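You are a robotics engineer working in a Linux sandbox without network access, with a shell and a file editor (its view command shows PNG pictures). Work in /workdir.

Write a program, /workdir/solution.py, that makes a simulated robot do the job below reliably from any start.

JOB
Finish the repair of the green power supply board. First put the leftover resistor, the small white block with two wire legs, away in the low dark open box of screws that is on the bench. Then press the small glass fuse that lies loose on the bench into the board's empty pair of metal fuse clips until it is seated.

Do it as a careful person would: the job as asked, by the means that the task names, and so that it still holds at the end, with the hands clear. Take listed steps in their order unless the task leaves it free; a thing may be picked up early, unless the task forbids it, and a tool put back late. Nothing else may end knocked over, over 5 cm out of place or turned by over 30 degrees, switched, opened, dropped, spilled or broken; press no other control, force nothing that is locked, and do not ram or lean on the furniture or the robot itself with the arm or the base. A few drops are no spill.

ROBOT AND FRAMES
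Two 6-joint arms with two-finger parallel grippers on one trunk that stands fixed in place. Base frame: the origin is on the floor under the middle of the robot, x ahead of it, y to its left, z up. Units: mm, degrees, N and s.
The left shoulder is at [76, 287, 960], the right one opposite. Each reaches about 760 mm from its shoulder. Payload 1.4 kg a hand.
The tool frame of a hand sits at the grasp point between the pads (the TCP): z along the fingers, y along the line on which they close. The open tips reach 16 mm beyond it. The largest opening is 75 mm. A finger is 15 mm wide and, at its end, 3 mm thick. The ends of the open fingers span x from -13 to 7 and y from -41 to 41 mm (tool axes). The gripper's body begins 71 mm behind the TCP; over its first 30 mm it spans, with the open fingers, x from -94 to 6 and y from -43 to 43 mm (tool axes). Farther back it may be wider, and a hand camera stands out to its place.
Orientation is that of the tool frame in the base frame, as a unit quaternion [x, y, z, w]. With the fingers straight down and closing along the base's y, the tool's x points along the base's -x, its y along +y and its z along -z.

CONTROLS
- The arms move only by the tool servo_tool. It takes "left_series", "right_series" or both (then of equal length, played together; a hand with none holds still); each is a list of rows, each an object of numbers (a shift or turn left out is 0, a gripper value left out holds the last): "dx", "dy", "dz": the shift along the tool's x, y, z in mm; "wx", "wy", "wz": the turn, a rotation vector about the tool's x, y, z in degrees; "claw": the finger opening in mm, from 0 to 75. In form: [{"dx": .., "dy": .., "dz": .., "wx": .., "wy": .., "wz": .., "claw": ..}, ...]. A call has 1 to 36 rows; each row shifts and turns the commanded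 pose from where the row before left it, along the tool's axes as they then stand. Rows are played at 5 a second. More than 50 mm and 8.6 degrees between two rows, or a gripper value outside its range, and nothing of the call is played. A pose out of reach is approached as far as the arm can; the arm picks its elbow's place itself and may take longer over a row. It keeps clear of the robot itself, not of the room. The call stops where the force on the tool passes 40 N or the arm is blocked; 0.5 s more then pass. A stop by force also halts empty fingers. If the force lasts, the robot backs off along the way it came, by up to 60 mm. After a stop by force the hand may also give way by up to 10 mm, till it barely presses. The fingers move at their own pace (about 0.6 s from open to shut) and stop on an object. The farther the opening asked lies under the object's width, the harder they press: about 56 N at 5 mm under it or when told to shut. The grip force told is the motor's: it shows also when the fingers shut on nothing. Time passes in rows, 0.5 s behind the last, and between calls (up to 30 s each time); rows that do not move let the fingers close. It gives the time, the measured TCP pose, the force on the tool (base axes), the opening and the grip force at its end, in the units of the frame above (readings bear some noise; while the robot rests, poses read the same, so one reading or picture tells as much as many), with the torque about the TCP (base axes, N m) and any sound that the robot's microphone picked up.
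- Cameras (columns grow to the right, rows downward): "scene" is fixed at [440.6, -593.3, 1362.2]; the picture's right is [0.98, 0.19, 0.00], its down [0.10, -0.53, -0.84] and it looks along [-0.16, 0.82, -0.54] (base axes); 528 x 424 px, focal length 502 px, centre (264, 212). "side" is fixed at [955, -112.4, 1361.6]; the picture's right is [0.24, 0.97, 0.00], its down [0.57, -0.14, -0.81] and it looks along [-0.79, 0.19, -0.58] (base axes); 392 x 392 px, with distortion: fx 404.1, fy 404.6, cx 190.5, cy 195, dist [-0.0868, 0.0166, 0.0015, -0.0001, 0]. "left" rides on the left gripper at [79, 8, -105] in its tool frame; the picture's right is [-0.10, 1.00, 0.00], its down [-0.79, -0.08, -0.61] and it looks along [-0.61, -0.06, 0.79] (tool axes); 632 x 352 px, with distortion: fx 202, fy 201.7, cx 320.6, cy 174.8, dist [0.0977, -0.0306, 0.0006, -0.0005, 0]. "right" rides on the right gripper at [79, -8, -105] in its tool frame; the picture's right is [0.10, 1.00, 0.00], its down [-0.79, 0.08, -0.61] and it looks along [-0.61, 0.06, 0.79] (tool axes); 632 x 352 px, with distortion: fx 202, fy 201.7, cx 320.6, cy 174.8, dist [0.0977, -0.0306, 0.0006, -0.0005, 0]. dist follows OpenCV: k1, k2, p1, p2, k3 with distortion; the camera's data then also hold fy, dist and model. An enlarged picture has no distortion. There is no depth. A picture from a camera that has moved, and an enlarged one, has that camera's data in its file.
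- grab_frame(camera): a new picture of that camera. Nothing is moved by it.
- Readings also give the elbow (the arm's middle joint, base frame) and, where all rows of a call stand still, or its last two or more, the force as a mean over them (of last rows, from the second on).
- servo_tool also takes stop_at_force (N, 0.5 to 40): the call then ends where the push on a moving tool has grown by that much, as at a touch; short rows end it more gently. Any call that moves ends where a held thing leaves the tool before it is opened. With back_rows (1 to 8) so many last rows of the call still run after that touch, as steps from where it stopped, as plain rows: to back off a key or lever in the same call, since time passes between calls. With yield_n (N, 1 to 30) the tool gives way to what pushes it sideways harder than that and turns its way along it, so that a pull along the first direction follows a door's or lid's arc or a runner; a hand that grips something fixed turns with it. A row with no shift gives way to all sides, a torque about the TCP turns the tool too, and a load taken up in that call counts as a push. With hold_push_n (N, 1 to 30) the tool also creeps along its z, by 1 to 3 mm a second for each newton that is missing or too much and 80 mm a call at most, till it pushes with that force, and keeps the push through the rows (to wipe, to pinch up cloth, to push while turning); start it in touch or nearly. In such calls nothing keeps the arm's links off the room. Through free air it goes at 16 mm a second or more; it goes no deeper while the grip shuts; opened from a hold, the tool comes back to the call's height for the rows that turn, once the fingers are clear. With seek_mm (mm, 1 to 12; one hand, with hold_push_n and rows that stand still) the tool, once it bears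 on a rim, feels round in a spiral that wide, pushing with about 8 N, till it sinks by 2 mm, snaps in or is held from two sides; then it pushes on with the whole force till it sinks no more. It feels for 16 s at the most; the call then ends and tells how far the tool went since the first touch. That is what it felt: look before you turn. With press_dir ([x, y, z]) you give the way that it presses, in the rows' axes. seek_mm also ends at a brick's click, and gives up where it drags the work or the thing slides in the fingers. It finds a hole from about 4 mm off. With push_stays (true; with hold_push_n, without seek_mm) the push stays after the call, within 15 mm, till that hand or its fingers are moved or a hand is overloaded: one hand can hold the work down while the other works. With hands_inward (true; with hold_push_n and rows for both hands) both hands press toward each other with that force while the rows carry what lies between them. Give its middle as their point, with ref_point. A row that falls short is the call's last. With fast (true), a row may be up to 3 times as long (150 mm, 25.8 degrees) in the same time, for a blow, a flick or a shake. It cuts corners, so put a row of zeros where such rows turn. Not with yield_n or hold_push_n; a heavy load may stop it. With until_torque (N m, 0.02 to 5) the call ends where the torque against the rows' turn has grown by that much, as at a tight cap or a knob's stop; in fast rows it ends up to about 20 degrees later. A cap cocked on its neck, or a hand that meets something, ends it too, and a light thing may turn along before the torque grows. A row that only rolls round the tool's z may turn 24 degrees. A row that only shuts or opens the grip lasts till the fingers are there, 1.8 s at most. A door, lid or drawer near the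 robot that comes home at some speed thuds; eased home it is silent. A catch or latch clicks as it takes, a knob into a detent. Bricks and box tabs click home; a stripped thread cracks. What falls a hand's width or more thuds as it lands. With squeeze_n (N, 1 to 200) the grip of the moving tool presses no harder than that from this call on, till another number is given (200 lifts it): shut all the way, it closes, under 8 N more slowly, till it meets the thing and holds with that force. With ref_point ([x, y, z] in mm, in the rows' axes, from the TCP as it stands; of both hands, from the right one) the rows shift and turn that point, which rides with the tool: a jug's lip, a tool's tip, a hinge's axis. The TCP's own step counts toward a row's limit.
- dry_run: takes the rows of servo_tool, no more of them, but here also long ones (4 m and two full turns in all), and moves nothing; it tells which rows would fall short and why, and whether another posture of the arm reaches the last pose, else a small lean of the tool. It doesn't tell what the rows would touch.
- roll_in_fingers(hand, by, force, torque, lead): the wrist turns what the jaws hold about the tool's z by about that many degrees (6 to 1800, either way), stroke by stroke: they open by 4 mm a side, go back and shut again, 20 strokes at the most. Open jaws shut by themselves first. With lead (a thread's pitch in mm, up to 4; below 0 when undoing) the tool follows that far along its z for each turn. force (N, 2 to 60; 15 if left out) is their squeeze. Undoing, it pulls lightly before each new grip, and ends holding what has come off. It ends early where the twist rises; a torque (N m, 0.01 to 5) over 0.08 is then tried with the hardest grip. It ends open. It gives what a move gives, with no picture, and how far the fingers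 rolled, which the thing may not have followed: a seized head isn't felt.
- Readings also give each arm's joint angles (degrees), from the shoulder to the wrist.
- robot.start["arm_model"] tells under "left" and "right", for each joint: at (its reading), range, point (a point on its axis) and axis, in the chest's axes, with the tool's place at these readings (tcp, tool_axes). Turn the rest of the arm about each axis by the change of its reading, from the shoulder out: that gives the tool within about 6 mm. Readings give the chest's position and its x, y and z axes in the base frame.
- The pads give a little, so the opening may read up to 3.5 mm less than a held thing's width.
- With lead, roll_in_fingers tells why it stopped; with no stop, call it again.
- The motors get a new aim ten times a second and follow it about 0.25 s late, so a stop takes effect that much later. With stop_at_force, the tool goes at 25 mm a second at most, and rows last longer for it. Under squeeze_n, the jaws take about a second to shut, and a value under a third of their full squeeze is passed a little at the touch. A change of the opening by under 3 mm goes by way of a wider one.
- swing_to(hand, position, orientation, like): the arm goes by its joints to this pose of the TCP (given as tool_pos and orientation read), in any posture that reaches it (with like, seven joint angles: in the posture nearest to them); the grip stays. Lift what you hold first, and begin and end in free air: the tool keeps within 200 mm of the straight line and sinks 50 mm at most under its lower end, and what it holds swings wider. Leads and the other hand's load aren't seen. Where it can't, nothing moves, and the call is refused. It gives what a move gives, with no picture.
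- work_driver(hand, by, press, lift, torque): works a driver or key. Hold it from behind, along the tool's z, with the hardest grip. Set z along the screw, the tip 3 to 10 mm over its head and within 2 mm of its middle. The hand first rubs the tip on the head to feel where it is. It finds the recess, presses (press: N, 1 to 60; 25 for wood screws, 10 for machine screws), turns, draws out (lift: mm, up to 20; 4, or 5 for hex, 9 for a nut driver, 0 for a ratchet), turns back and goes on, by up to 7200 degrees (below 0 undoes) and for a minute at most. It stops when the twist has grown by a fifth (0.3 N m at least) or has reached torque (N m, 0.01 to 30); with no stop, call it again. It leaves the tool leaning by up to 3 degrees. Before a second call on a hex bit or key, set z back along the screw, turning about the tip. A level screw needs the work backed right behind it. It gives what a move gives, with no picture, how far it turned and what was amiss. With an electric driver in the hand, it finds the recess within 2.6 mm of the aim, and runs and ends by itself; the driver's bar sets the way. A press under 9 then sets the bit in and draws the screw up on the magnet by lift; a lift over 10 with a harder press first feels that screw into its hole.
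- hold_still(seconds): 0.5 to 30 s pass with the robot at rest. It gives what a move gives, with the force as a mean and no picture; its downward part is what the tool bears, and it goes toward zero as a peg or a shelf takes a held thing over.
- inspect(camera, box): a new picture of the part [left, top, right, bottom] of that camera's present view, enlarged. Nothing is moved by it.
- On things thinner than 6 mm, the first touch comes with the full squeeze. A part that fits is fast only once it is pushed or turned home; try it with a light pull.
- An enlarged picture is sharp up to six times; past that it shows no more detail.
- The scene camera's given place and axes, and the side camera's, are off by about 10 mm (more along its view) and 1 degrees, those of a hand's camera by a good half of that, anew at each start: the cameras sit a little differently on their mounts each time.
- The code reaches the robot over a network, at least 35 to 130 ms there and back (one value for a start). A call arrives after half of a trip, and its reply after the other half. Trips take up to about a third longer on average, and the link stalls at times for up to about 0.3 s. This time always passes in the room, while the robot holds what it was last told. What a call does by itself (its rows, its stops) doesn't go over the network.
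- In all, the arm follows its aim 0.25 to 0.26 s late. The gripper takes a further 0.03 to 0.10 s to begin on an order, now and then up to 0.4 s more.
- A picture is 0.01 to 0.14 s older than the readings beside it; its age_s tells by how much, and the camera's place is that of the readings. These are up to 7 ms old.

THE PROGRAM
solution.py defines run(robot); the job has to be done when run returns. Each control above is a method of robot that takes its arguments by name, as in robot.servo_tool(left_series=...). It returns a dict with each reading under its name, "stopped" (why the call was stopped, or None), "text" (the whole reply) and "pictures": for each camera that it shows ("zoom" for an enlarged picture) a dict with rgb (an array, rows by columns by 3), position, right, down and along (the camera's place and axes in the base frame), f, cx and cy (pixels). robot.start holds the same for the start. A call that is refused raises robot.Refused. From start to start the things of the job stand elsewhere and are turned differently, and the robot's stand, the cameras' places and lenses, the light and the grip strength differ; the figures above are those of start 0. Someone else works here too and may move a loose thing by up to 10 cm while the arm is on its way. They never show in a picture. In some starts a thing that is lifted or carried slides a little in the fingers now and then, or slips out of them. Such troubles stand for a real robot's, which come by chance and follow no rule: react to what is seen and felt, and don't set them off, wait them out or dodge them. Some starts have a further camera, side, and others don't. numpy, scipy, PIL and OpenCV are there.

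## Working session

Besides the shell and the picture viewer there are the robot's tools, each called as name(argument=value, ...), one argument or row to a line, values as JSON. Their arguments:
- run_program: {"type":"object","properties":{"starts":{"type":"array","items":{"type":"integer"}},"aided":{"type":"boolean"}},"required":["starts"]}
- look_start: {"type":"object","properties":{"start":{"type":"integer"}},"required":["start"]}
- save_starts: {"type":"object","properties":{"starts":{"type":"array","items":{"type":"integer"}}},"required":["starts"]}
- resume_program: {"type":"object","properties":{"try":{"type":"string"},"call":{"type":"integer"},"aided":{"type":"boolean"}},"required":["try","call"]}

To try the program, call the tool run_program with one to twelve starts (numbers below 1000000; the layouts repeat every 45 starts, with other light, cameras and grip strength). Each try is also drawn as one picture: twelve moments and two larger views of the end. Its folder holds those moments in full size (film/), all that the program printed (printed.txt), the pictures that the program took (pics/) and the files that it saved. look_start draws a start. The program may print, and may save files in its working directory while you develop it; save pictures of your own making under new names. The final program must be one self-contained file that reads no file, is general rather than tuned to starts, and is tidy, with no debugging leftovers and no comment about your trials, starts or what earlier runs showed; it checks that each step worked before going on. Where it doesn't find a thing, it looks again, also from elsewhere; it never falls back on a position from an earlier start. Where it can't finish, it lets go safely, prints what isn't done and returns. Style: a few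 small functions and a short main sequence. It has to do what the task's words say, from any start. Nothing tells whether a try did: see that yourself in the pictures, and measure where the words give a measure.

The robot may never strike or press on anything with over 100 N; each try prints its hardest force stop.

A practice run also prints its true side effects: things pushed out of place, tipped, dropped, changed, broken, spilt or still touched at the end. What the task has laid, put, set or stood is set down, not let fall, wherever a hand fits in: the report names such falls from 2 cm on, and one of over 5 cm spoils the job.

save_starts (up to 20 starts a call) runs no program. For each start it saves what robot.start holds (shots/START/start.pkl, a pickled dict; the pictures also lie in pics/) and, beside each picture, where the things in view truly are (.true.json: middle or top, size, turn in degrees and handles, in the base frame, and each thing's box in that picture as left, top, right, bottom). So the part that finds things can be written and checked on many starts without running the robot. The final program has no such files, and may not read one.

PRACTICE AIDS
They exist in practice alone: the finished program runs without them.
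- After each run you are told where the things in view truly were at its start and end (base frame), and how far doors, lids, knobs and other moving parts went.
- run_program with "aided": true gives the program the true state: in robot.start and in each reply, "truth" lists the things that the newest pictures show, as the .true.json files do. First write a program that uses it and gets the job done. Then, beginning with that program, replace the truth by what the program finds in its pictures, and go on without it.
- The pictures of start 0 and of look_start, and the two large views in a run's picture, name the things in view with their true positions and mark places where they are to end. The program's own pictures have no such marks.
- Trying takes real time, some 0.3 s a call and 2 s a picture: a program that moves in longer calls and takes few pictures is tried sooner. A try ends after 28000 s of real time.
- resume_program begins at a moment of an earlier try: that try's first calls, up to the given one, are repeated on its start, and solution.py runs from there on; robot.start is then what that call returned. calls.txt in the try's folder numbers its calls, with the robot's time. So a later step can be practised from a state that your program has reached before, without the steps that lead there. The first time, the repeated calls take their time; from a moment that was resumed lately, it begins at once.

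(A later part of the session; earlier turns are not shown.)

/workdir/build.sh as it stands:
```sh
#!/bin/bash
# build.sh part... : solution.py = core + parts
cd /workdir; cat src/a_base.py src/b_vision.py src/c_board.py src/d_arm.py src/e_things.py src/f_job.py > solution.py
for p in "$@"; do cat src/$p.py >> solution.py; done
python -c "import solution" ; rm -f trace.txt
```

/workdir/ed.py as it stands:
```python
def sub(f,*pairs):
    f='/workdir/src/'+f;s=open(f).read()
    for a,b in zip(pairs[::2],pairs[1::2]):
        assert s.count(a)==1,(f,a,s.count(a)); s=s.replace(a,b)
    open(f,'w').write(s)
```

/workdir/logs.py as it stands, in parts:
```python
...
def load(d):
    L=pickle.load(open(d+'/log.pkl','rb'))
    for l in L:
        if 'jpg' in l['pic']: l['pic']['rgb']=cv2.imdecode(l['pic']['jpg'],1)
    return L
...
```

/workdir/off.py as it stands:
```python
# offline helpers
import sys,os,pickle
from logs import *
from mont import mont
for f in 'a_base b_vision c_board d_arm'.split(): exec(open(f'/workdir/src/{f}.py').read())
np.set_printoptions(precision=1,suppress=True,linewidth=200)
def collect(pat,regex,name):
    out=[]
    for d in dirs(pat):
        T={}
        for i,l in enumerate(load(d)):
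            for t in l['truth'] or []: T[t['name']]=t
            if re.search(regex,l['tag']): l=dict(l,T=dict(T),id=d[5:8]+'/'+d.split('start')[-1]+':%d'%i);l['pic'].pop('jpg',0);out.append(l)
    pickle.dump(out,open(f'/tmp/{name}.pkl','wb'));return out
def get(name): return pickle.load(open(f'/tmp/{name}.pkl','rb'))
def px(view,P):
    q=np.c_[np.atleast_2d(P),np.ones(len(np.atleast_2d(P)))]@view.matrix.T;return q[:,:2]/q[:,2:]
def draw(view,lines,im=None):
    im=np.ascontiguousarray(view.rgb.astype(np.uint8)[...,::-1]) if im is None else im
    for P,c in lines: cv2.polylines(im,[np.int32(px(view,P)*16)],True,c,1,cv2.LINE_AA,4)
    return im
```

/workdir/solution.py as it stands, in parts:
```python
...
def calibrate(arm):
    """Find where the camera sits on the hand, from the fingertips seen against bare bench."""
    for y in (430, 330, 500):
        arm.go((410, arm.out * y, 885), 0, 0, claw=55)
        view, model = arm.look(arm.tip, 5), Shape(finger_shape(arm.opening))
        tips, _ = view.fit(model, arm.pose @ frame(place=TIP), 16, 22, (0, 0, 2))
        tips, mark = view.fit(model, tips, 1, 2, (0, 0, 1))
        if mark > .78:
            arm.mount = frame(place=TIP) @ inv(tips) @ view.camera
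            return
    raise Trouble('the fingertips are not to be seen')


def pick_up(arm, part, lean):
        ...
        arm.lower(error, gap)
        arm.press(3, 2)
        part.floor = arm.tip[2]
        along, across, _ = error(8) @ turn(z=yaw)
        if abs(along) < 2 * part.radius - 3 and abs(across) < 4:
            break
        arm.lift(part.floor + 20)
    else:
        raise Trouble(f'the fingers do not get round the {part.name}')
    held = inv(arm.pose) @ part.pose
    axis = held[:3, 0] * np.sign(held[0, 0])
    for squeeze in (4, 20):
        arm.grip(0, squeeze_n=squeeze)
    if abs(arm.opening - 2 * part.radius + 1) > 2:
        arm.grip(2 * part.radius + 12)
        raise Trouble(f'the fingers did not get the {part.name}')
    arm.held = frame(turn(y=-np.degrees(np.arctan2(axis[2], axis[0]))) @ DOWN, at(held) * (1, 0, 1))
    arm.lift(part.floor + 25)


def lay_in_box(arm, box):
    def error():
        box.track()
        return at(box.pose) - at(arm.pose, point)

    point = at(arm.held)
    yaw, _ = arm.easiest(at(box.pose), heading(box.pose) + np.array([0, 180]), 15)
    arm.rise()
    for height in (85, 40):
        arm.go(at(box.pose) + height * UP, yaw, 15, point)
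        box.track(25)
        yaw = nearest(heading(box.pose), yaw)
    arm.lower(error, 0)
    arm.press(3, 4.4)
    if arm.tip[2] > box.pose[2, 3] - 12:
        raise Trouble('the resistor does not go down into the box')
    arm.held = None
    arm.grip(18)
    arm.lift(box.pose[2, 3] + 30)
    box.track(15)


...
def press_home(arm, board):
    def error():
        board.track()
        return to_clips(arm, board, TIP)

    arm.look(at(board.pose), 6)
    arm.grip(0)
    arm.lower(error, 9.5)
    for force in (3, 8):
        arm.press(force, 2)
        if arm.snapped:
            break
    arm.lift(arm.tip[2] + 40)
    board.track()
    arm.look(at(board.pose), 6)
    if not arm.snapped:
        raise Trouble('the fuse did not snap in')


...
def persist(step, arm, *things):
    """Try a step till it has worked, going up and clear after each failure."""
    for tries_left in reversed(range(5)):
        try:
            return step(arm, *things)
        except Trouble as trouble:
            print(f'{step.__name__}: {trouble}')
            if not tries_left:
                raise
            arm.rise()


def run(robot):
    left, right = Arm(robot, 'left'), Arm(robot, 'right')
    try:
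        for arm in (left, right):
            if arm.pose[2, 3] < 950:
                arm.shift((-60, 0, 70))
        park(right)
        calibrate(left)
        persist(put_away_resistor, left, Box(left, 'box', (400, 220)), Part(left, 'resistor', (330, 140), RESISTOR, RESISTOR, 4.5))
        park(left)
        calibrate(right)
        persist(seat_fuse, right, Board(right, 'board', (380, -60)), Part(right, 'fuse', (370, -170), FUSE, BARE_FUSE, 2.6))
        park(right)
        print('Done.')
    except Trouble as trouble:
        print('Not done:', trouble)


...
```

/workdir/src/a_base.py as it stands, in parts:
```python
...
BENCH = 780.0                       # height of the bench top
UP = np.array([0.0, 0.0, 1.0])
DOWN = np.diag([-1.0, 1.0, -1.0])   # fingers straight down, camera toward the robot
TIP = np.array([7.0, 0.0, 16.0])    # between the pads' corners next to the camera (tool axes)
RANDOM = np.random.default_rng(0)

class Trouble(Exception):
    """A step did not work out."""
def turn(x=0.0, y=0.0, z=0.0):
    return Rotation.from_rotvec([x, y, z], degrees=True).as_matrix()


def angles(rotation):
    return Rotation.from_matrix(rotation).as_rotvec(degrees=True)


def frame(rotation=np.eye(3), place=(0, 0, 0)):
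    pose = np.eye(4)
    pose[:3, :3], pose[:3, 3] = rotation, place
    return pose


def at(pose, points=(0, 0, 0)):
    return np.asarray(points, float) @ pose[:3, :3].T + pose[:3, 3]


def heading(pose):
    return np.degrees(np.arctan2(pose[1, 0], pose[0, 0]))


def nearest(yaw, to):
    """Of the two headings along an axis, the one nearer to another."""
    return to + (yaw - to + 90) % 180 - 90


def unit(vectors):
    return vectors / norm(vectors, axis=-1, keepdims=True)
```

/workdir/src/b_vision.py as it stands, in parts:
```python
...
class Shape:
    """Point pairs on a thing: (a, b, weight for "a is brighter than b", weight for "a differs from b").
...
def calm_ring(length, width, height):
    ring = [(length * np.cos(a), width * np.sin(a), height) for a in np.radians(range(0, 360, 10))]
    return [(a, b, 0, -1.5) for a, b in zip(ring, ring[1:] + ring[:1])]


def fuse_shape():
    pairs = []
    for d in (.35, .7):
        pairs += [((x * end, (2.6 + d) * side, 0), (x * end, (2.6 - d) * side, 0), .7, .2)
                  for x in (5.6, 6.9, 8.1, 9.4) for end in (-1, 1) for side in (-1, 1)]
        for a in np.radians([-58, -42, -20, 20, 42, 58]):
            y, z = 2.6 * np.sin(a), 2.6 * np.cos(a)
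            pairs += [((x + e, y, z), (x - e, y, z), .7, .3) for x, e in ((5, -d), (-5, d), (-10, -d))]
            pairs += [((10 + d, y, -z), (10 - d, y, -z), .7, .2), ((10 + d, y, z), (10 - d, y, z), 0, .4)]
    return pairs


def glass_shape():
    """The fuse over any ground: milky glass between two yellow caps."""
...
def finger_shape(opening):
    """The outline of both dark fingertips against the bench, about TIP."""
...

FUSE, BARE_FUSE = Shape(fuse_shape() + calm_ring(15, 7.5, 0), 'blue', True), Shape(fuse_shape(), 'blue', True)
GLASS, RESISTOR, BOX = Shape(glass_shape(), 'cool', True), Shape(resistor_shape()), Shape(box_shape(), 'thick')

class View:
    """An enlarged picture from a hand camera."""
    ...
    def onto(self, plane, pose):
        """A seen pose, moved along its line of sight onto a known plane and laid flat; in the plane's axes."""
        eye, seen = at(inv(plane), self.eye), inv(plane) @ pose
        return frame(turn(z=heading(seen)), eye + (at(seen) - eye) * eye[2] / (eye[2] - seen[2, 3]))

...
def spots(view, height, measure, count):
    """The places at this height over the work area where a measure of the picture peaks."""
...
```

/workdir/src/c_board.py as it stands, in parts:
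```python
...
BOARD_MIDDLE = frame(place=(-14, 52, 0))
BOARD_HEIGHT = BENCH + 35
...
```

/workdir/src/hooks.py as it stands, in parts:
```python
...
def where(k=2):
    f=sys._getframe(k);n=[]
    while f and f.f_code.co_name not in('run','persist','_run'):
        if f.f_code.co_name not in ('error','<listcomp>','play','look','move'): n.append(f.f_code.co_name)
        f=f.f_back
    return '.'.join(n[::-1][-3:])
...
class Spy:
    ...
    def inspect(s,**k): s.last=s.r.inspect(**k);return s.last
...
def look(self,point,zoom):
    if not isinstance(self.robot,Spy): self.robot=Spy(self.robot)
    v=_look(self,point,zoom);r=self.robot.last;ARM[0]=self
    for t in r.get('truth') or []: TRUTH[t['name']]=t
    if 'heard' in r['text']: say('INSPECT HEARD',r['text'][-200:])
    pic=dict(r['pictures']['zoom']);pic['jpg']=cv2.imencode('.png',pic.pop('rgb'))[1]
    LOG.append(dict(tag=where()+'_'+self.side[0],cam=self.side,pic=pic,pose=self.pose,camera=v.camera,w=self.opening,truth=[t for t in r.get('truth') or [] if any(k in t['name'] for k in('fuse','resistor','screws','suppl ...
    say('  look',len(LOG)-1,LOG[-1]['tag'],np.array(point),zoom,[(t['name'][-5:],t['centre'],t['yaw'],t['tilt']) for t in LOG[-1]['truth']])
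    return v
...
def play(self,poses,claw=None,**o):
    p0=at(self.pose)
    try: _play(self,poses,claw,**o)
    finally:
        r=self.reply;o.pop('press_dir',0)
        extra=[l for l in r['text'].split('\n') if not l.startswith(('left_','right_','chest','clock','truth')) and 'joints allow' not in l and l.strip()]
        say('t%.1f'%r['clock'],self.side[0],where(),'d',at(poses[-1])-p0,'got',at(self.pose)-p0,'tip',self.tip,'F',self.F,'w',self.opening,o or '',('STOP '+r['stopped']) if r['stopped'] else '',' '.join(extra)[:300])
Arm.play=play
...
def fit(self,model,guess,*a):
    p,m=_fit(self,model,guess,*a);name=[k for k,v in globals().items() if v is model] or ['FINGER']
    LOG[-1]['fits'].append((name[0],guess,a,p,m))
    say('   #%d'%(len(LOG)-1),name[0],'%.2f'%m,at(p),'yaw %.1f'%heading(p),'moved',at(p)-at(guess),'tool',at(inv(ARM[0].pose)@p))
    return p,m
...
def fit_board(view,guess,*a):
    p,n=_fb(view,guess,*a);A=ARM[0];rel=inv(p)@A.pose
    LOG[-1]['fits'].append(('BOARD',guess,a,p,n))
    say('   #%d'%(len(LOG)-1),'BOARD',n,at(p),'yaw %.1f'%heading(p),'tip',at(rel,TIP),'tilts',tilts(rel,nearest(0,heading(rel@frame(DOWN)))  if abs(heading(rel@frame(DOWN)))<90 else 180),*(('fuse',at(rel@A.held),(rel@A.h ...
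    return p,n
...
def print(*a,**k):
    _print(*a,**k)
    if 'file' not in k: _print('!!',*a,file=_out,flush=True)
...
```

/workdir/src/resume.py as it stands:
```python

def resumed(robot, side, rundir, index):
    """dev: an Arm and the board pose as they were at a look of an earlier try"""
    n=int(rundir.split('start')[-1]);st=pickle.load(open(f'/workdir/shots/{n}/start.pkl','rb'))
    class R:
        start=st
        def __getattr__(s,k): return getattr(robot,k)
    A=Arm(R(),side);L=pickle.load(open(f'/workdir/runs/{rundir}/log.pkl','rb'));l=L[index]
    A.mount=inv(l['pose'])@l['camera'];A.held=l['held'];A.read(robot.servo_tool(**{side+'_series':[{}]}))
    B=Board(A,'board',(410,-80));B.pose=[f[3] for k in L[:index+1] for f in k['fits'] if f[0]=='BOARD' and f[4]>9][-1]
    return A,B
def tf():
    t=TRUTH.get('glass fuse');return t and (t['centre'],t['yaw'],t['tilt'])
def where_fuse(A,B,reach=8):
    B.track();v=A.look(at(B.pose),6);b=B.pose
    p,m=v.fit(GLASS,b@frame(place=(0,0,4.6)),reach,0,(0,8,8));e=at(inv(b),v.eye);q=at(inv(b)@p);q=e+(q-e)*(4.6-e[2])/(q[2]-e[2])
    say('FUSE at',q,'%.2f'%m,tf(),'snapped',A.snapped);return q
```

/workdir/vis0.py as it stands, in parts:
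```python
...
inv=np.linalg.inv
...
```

```bash
cd /workdir; mkdir -p old1; cp src/*.py old1/; cat > src/d_arm.py <<'E'
# ---------------------------------------------------------------- moving

def told_camera(picture):
    axes = Rotation.from_matrix(np.transpose([picture[key] for key in ('right', 'down', 'along')]))
    return frame(axes.as_matrix(), picture['position'])


def tilts(pose, yaw):
    """Roll, pitch and twist of a hand against one that points straight down at this heading."""
    return Rotation.from_matrix(turn(z=-yaw) @ pose[:3, :3] @ DOWN).as_euler('XYZ', degrees=True)


class Arm:
    """One arm with its camera. It moves by its readings (told) and sees by those less their known tilt (pose)."""
    JOINTS = [0, 1, 3, 4, 5, 6]
    LEAST_ELBOW = 38    # a straighter arm cannot be steered

    def __init__(self, robot, side):
        self.robot, self.side, self.out = robot, side, 1 if side == 'left' else -1
        self.held, self.snapped, self.tilt = None, False, np.zeros(3)
        self.model = {key: np.array(value, float) for key, value in robot.start['arm_model'][side].items()}
        self.chest = np.array(robot.start['chest position'])
        self.picture = robot.start['pictures'][side]
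        self.read(robot.start)
        self.told_mount = self.mount = inv(self.told) @ told_camera(self.picture)

    def read(self, reply):
        self.told = frame(Rotation.from_quat(reply[self.side + '_orientation']).as_matrix(),
                          reply[self.side + '_tool_pos'])
        self.joints = np.array(reply[self.side + '_joint angles'])[self.JOINTS]
        self.opening = reply[self.side + '_opening']
        for sound in re.findall(r'\b(snap|pop)\b', reply['text']):
            self.snapped = sound == 'snap'
        return reply

    def swivel(self, place):
        return np.degrees(np.arctan2(*(place - self.model['point'][0])[1::-1]))

    def true(self, told):
        return frame(turn(*turn(z=self.swivel(at(told))) @ self.tilt) @ told[:3, :3], at(told))

    @property
    def pose(self):
        return self.true(self.told)

    @property
    def tip(self):
        return at(self.pose, TIP)

    def level_by(self, seen):
        """Learn the tilt of the readings from the seen pose of something level; gives that pose anew."""
        in_hand = inv(self.pose) @ seen
        self.tilt += np.degrees(np.cross(seen[:3, 2], UP)) @ turn(z=self.swivel(at(self.told)))
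        return self.pose @ in_hand

    def look(self, point, zoom):
        """An enlarged picture about a point."""
        picture = self.picture
        lens = np.array([[picture['f'], 0, picture['cx']], [0, picture['f'], picture['cy']], [0, 0, 1]])
        ray = at(inv(self.pose @ self.mount), point)
        ray[2] = max(ray[2], .6 * norm(ray[:2]))
        middle = cv2.projectPoints(ray[None], np.zeros(3), np.zeros(3), lens, np.array(picture['dist']))[0].ravel()
        size = np.array(picture['rgb'].shape[1::-1])
        half = size / zoom / 2
        middle = middle.clip(half, size - half)
        reply = self.robot.inspect(camera=self.side, box=np.r_[middle - half, middle + half].tolist())
        self.told = told_camera(reply['pictures']['zoom']) @ inv(self.told_mount)
        return View(reply['pictures']['zoom'], self.pose @ self.mount)

    def forward(self, joints):
        """What the tool's pose reads at these joint angles."""
        model = self.model
        rotation, place = model['tool_axes'].T, model['tcp']
        for i, angle in reversed(list(zip(self.JOINTS, joints))):
            swing = cv2.Rodrigues(unit(model['axis'][i]) * np.radians(angle - model['at'][i]))[0]
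            rotation, place = swing @ rotation, swing @ (place - model['point'][i]) + model['point'][i]
        return frame(rotation, place + self.chest)

    def solve(self, place, yaw, lean, roll=0, point=TIP):
        """Joints that put a point of the hand at a place, as near as they can to a heading, lean and roll."""
        def misfit(joints):
            pose = self.true(self.forward(joints))
            return np.r_[at(pose, point) - place, (tilts(pose, yaw) - (roll, -lean, 0)) * (.3, .2, 1)]

        low, high = (self.model['range'][self.JOINTS] + (5, -5)).T
        low[2], swivel = self.LEAST_ELBOW, self.swivel(place)
        wrist = np.clip((swivel - yaw + 180) % 360 - 180, -100, 100)
        result = least_squares(misfit, [swivel, 50, 60, 55, 90, wrist], bounds=(low, high), max_nfev=60)
        return result.x, norm(result.fun)

    def easiest(self, place, yaw, lean):
        """The heading along an axis that the arm can best take there, and the lean and roll that it then has."""
        postures = [(*self.solve(place, either, lean), either) for either in (yaw, yaw + 180)]
        joints, _, yaw = min(postures, key=lambda posture: posture[1] + abs(posture[0][5]) / 30)
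        roll, pitch, _ = tilts(self.true(self.forward(joints)), yaw)
        return yaw, -pitch, roll

    def play(self, poses, claw=None, **options):
        rows = []
        for before, after in zip([self.told] + poses, poses):
            step = inv(before) @ after
            rows.append(dict(zip(('dx', 'dy', 'dz', 'wx', 'wy', 'wz'), np.r_[at(step), angles(step[:3, :3])].tolist())))
            if claw is not None:
                rows[-1]['claw'] = float(claw)
        for first in range(0, len(rows), 36):
            reply = self.read(self.robot.servo_tool(**{self.side + '_series': rows[first:first + 36]}, **options))
            if self.held is not None and self.opening < 2.5:
                self.held = None
                raise Trouble('the part slipped out of the fingers')
            if reply['stopped']:
                raise Trouble(reply['stopped'])

    def shift(self, offset):
        parts = np.linspace(0, 1, int(norm(offset) / 25) + 2)[1:]
        self.play([frame(place=np.multiply(offset, part)) @ self.told for part in parts])

    def go(self, place, yaw, lean, roll=0, point=TIP, claw=None):
        """Go to a posture joint by joint, never lower than its lower end."""
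        joints, _ = self.solve(np.array(place, float), yaw, lean, roll, point)
        lowest = min(self.forward(joints)[2, 3], self.told[2, 3])
        for count in range(1, 80):
            poses = [self.forward(step) for step in np.linspace(self.joints, joints, count + 1)[1:]]
            for pose in poses:
                pose[2, 3] = max(pose[2, 3], lowest)
            steps = [inv(before) @ after for before, after in zip([self.told] + poses, poses)]
            if all(norm(at(step)) < 35 and norm(angles(step[:3, :3])) < 8 for step in steps):
                break
        self.play(poses, claw)

    def grip(self, claw, **options):
        self.play([self.told] * 4, claw, **options)

    def press(self, force, seconds):
        self.play([self.told] * int(5 * seconds), hold_push_n=force, press_dir=(-self.told[2, :3]).tolist())

    def lift(self, height):
        for _ in range(8):
            if self.tip[2] < height - 4:
                self.shift(UP * max(height - self.tip[2], 8))

    def rise(self):
        """Straight up out of whatever is round the fingers, then over everything, leaning if need be."""
        self.lift(BENCH + 75)
        if self.tip[2] < BENCH + 105:
            yaw = heading(self.pose @ frame(DOWN))
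            self.go(np.r_[self.tip[:2], BENCH + 120], yaw, -tilts(self.pose, yaw)[1])

    def lower(self, error, gap, until=lambda: False):
        """Step down to a gap over a target, or onto what is in the way, steering by error(); gives what is left of it.

        The joints' play allows no step back up."""
        heights = []
        while True:
            miss = error()
            heights.append(self.tip[2])
            if -miss[2] < gap or until() or len(heights) > 6 and heights[-6] - heights[-1] < 3:
                return miss
            self.shift(np.r_[.6 * miss[:2], -np.clip((-miss[2] - gap) / 4, 3, 12)])


E
cat > src/e_things.py <<'E'
# ---------------------------------------------------------------- the things

class Thing:
    """Something on the bench, with the pose at which the hand's camera saw it last."""
    VIEWPOINTS = [(0, 0), (70, 70), (70, -70), (0, 140), (0, -140), (-70, 0)]

    def __init__(self, arm):
        self.arm, self.pose, self.name = arm, None, type(self).__name__.lower()
        self.viewpoints = list(np.add(self.AREA, self.VIEWPOINTS))

    def search(self):
        """Look from one place after another; the next search begins at the next one."""
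        for _ in self.viewpoints:
            x, y = self.viewpoints[0]
            self.viewpoints = self.viewpoints[1:] + self.viewpoints[:1]
            self.arm.go((x, y, BENCH + 190), 0, 0)
            self.pose = self.find(self.arm.look((x + 30, y, BENCH), 2))
            if self.pose is not None:
                return
        raise Trouble(f'the {self.name} is not to be seen')

    def keep(self, pose, sure):
        if not sure:
            raise Trouble(f'the {self.name} is not where it was')
        self.pose = pose

    def approach(self, heights, lean, point=TIP, claw=None):
        """Come down over the thing, lined up with it and looking again at each height; gives the heading."""
        yaw = self.arm.easiest(at(self.pose), heading(self.pose), lean)[0]
        for height in heights:
            self.arm.go(at(self.pose) + height * UP, yaw, lean, point=point, claw=claw)
            self.track(25 if height > 50 else 10)
            yaw = nearest(heading(self.pose), yaw)
        return yaw


class Box(Thing):
    AREA = (400, 220)

    def find(self, wide):
        fits = []
        for spot in spots(wide, BENCH + 30, dark_patch, 2):
            view = self.arm.look(spot, 2.5)
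            fits += [view.fit(BOX, frame(turn(z=yaw), spot + 22 * UP), 25, 20, (5, 5, 25)) for yaw in range(0, 180, 30)]
        return best_of(fits, .56)

    def track(self, reach=6):
        guess = frame(turn(z=heading(self.pose)), at(self.pose))
        pose, mark = self.arm.look(at(guess), 1.5).fit(BOX, guess, reach, 12, (5, 5, 8))
        self.keep(pose, mark > .4)


class Board(Thing):
    AREA = (380, -60)

    def find(self, wide):
        for spot in spots(wide, BOARD_HEIGHT, green_patch, 2):
            pose, count = fit_board(self.arm.look(spot, 3.5), frame(place=spot) @ inv(BOARD_MIDDLE), 180, 150)
            if count >= 12:
                return self.arm.level_by(pose)

    def track(self, reach=10):
        pose, count = fit_board(self.arm.look(at(self.pose, (0, 22, 0)), 2.2), self.pose, 10, reach + 15)
        self.keep(pose, count >= 7)

    def way_to_clips(self, point):
        """From a point of the hand to the middle of the clips, measured anew."""
        self.track()
        return -turn(z=heading(self.pose)) @ at(inv(self.pose) @ self.arm.pose, point)


class Part(Thing):
    floor = BENCH

    def find(self, wide):
        fits = []
        for spot in spots(wide, BENCH + self.RADIUS, lone_speck, 6):
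            fits.append(self.arm.look(spot, 6).fit(self.FAR, frame(place=spot), 9, 25, (0, 5, 90)))
            if fits[-1][1] > .42:
                break
        return best_of(fits, .3)

    def track(self, reach=5):
        """Close to the fingers and in their shadow, a weak match leaves the pose as it is."""
        view = self.arm.look(at(self.pose), 4 if reach > 10 or self.RADIUS > 4 else 6)
        pose, mark = view.fit(self.FAR if reach > 10 else self.NEAR, self.pose, reach, 15, (0, 6, max(reach / 2, 4)))
        if mark > .28 or self.arm.tip[2] > self.floor + 25:
            level = frame(place=(self.floor + self.RADIUS) * UP)
            self.keep(level @ view.onto(level, pose), mark > .2)


class Resistor(Part):
    AREA, FAR, NEAR, RADIUS, WIDTH, OPENING = (330, 140), RESISTOR, RESISTOR, 4.5, 10, 21


class Fuse(Part):
    AREA, FAR, NEAR, RADIUS, WIDTH, OPENING = (370, -170), FUSE, GLASS, 2.6, 5.2, 14


def best_of(fits, least):
    pose, mark = max(fits, key=lambda found: found[1], default=(None, 0))
    return pose if mark > least else None


E
cat > src/f_job.py <<'E'
# ---------------------------------------------------------------- the job

def calibrate(arm):
    """Find where the camera sits on the hand, from the fingertips seen against bare bench."""
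    for y in (430, 330, 500):
        arm.go((410, arm.out * y, BENCH + 105), 0, 0, claw=55)
        view, model = arm.look(arm.tip, 5), Shape(finger_shape(arm.opening))
        tips, _ = view.fit(model, arm.pose @ frame(place=TIP), 16, 22, (0, 0, 2))
        tips, mark = view.fit(model, tips, 1, 2, (0, 0, 1))
        if mark > .72:
            arm.mount = frame(place=TIP) @ inv(tips) @ view.camera
            return
    raise Trouble('the fingertips are not to be seen')


def pick_up(arm, part, lean, ahead):
    """Set the fingers' corners on the bench, so far behind the part's middle, and close them."""
    def error(reach=5):
        part.track(reach)
        return at(part.pose) - turn(z=yaw) @ (ahead, 0, part.RADIUS) - arm.tip

    yaw = part.approach((110, 55), lean, claw=part.OPENING)
    for gap, slack in ((8, .4), (3, .4), (3, .6), (3, .9)):
        arm.lower(error, gap)
        arm.press(3, 2)
        part.floor = arm.tip[2]
        along, across, _ = error(8) @ turn(z=yaw)
        if abs(along) < slack * part.WIDTH / 2 and abs(across) < part.WIDTH / 2:
            break
        arm.lift(part.floor + 22)
    else:
        raise Trouble(f'the fingers do not get round the {part.name}')
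    held = inv(arm.pose) @ part.pose
    axis = held[:3, 0] * np.sign(held[0, 0])
    for squeeze in (4, 20):
        arm.grip(0, squeeze_n=squeeze)
    if abs(arm.opening - part.WIDTH + 1.1) > 1:
        arm.grip(part.OPENING)
        raise Trouble(f'the fingers did not get the {part.name}')
    arm.held = frame(turn(y=-np.degrees(np.arctan2(axis[2], axis[0]))) @ DOWN, at(held) * (1, 0, 1))
    arm.lift(part.floor + 25)


def lay_in_box(arm, box):
    def error():
        box.track()
        return at(box.pose) - at(arm.pose @ arm.held)

    arm.rise()
    box.approach((85, 40), 15, at(arm.held))
    arm.lower(error, 0)
    arm.press(3, 4.4)
    if arm.tip[2] > box.pose[2, 3] - 12:
        raise Trouble('the resistor does not go down into the box')
    arm.held = None
    arm.grip(18)
    arm.lift(box.pose[2, 3] + 30)


def put_away_resistor(arm, box, resistor):
    box.search()
    if arm.held is None:
        resistor.search()
        pick_up(arm, resistor, 15, 4)
    lay_in_box(arm, box)


def measure_held(arm):
    view, guess = arm.look(at(arm.pose @ arm.held), 6), arm.pose @ arm.held
    seen, mark = view.fit(GLASS, guess, 4, 0, (0, 6, 2))
    if mark > .45:
        arm.held = arm.held @ frame(place=at(view.onto(guess, seen)) * (1, 0, 0))


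def lay_in_clips(arm, board):
    """Let the fuse go only once it is down between the clips' walls; gives the hand's heading."""
    def error():
        return board.way_to_clips(at(arm.held))

    arm.rise()
    yaw = board.approach((85, 50), LEAN, at(arm.held))
    for _ in range(6):
        arm.lower(error, 24)
        measure_held(arm)
        along, across, down = arm.lower(error, 8) @ turn(z=yaw)
        if abs(along) < 1.7 and abs(across) < 1.7 and -down < 9:
            arm.held = None
            arm.grip(15)
            arm.lift(arm.tip[2] + 28)
            return yaw
        arm.lift(arm.tip[2] + 28)
    raise Trouble('the fuse does not go down between the clips')


def press_home(arm, board, yaw, ahead):
    """Press on the glass with the corners of the shut fingers till the clips snap."""
    def error():
        return board.way_to_clips(TIP) - turn(z=yaw) @ (ahead, 0, 0)

    arm.look(at(board.pose), 6)
    arm.grip(0)
    for _ in range(3):
        arm.lower(error, 4.5, until=lambda: arm.snapped)
        arm.lift(arm.tip[2] + 30)
        board.track()
        arm.look(at(board.pose), 6)
        if arm.snapped:
            return
    raise Trouble('the fuse did not snap in')


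def seat_fuse(arm, board, fuse):
    board.search()
    lean = arm.easiest(at(board.pose), heading(board.pose), LEAN)[1]
    ahead = 58 / lean    # a hand that leans more needs more room behind the fingers
    if arm.held is None:
        fuse.search()
        pick_up(arm, fuse, min(lean, 27), ahead)
    press_home(arm, board, lay_in_clips(arm, board), ahead)


def park(arm):
    arm.rise()
    arm.go((250, 400 * arm.out, 1000), 0, 0)


def persist(step, arm, *things):
    """Try a step till it has worked, going up and clear after each failure."""
    for tries_left in reversed(range(5)):
        try:
            return step(arm, *things)
        except Trouble as trouble:
            print(f'{step.__name__}: {trouble}')
            if not tries_left or 'snap' in str(trouble):
                raise
            arm.rise()


def run(robot):
    left, right = Arm(robot, 'left'), Arm(robot, 'right')
    try:
        for arm in (left, right):
            if arm.pose[2, 3] < 950:
                arm.shift((-60, 0, 70))
        park(right)
        calibrate(left)
        persist(put_away_resistor, left, Box(left), Resistor(left))
        park(left)
        calibrate(right)
        persist(seat_fuse, right, Board(right), Fuse(right))
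        park(right)
        print('Done.')
    except Trouble as trouble:
        print('Not done:', trouble)


E
python - <<'E'
from ed import sub
sub('a_base.py',"RANDOM =","LEAN = 23.0                         # the fingers lean so that only these corners go down between the clips\nRANDOM =")
sub('b_vision.py',"FUSE, BARE_FUSE = Shape(fuse_shape() + calm_ring(15, 7.5, 0), 'blue', True), Shape(fuse_shape(), 'blue', True)\nGLASS, RESISTOR, BOX = Shape(glass_shape(), 'cool', True), Shape","FUSE, GLASS = Shape(fuse_shape(), 'blue', True), Shape(glass_shape(), 'cool', True)\nRESISTOR, BOX = Shape",
"((10 + d, y, z), (10 - d, y, z), 0, .4)]\n    return pairs","((10 + d, y, z), (10 - d, y, z), 0, .4)]\n    return pairs + calm_ring(15, 7.5, 0)")
sub('hooks.py',"p0=at(self.pose)","p0=at(self.told)","'got',at(self.pose)-p0","'got',at(self.told)-p0","'play','look','move'","'play','look','move','way_to_clips','<lambda>'")
sub('resume.py',"Board(A,'board',(410,-80))","Board(A)","A.held=l['held'];","A.held=l['held'];A.tilt=l.get('tilt',np.zeros(3)).copy();")
sub('hooks.py',"held=self.held,fits","held=self.held,tilt=self.tilt.copy(),fits")
E
./build.sh hooks; python - <<'E'
exec(open('off.py').read())
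import json,time
class R: pass
r=R();r.start=pickle.load(open(f'shots/0/start.pkl','rb'));A=Arm(r,'right');Lf=Arm(r,'left');print(Lf.model['axis'][0],Lf.model['range'].tolist())
for x in (290,390,490,590):
  for y in (-30,-130,-230,-330):
    t=time.time();p=np.array([x,y,783.]);e=A.easiest(p,90,23);print(x,y,np.array(e),A.solve(p,e[0],23)[0].round(),np.array(A.easiest(p+110*UP,90,23)),'%.2fs'%(time.time()-t))
for p,y in (((638,-40,815),55),((583,-15,815),95),((607,-42,815),92),((560,40,815),107),((508,24,815),112),((343,-31,815),-54)):
    p=np.array(p,float);e=A.easiest(p,y,23);print(p,np.array(e),A.solve(p,e[0],23)[0].round(),np.array(A.easiest(p+50*UP,y,23)),np.array(A.easiest(p+85*UP,y,23)))
for A_,P in ((A,[(250,-400,1000),(410,-430,885),(380,-60,970),(450,10,970),(380,80,970),(300,-170,970)]),(Lf,[(400,220,970),(470,150,970),(330,0,970),(260,140,970)])):
  for p in P:
    j,e=A_.solve(np.array(p,float),0,0);print(p,j.round(),round(e,1),tilts(A_.forward(j),0))
E
```

```text
[ 0.  0. -1.] [[-148.0, 173.0], [-88.0, 118.0], [0.0, 0.0], [2.0, 175.0], [-88.0, 88.0], [2.0, 178.0], [-118.0, 118.0]]
290 -30 [90. 23. -0.] [ 47.  23. 121.  19.  75. -41.] [90. 23.  0.] 0.11s
290 -130 [90. 23.  0.] [ 32.  12. 136.  19.  71. -55.] [90. 23.  0.] 0.11s
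290 -230 [90. 23. -0.] [ 11.   6. 142.  27.  67. -78.] [90. 23.  0.] 0.13s
290 -330 [270.  23.   0.] [ -1.   7. 142.  31. 113.  88.] [270.  23.   0.] 0.13s
390 -30 [90. 23. -0.] [ 37.  36.  98.  31.  72. -51.] [90. 23.  0.] 0.11s
390 -130 [90. 23. -0.] [ 24.  28. 112.  30.  69. -64.] [90. 23.  0.] 0.10s
390 -230 [90. 23. -0.] [  8.  25. 117.  35.  67. -81.] [90. 23.  0.] 0.10s
390 -330 [270.  23.   0.] [ -1.  25. 117.  38. 113.  89.] [270.  23.   0.] 0.11s
490 -30 [90. 23. -0.] [ 30.  55.  64.  49.  70. -58.] [90. 23.  0.] 0.13s
490 -130 [90. 23.  0.] [ 19.  47.  80.  46.  68. -70.] [90. 23. -0.] 0.11s
490 -230 [90. 23. -0.] [  6.  43.  86.  48.  67. -83.] [90. 23. -0.] 0.12s
490 -330 [270.  23.  -0.] [ -1.  43.  86.  51. 113.  89.] [270.  23.   0.] 0.11s
590 -30 [90.  31.4 -9. ] [ 24.  70.  38.  51.  65. -64.] [ 90.   36.  -13.7] 0.11s
590 -130 [90.  25.6 -4.6] [ 15.  69.  38.  62.  67. -74.] [ 90.   28.8 -10.5] 0.13s
590 -230 [90.  23.3 -2.5] [  5.  69.  38.  69.  67. -85.] [90.  24.3 -9.1] 0.14s
590 -330 [270.   22.9   2.6] [ -1.  69.  38.  71. 113.  89.] [270.   22.8   9.3] 0.13s
[638. -40. 815.] [55.  39.7 -4.5] [ 21.  68.  38.  37.  72. -30.] [55.  42.3 -5. ] [55.  44.7 -5.5]
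[583. -15. 815.] [ 95.   31.8 -11.4] [ 25.  67.  38.  53.  64. -68.] [ 95.   33.6 -13.7] [ 95.   35.2 -15.9]
[607. -42. 815.] [ 92.   32.7 -13.3] [ 22.  67.  38.  51.  64. -69.] [ 92.   34.5 -15.6] [ 92.   36.  -17.8]
[560.  40. 815.] [107.   30.2 -15.7] [ 31.  67.  38.  52.  64. -75.] [107.   31.3 -18.3] [107.   32.3 -20.6]
[508.  24. 815.] [112.   25.4  -6.1] [ 33.  65.  38.  66.  66. -78.] [112.   26.5  -9. ] [112.   27.5 -11.6]
[343. -31. 815.] [126.  23.   0.] [ 40.  32.  98.  49.  67. -86.] [126.  23.   0.] [126.  23.  -0.]
(250, -400, 1000) [-23.  -3.  99.  83.  90. -23.] 0.2 [-0.2 -0.8 -0. ]
(410, -430, 885) [-18.  35.  77.  68.  90. -18.] 0.0 [-0. -0. -0.]
(380, -60, 970) [33. 35. 57. 83. 91. 33.] 1.2 [ 1.8 -5.3 -0. ]
(450, 10, 970) [37. 46. 38. 76. 96. 37.] 4.5 [  7.  -19.6  -0.1]
(380, 80, 970) [48. 46. 38. 78. 97. 48.] 4.4 [  9.1 -16.9  -0.2]
(300, -170, 970) [24. 10. 92. 78. 90. 24.] 0.0 [ 0. -0.  0.]
(400, 220, 970) [12. 28. 68. 83. 90. 12.] 0.2 [-0.1 -1.1  0. ]
(470, 150, 970) [19. 42. 45. 83. 92. 19.] 2.2 [ -1.7 -10.5   0. ]
(330, 0, 970) [44. 35. 57. 83. 92. 44.] 1.2 [-2.4 -4.8  0. ]
(260, 140, 970) [33.  6. 97. 77. 90. 33.] 0.0 [ 0.  0. -0.]
```

```bash
cd /workdir; python - <<'E'
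from ed import sub
sub('d_arm.py',"LEAST_ELBOW = 38","LEAST_ELBOW = 33","[swivel, 50, 60, 55, 90, wrist]","[-self.out * swivel, 50, 60, 55, 90, -self.out * wrist]")
E
./build.sh hooks
```

```text
(no output)
```

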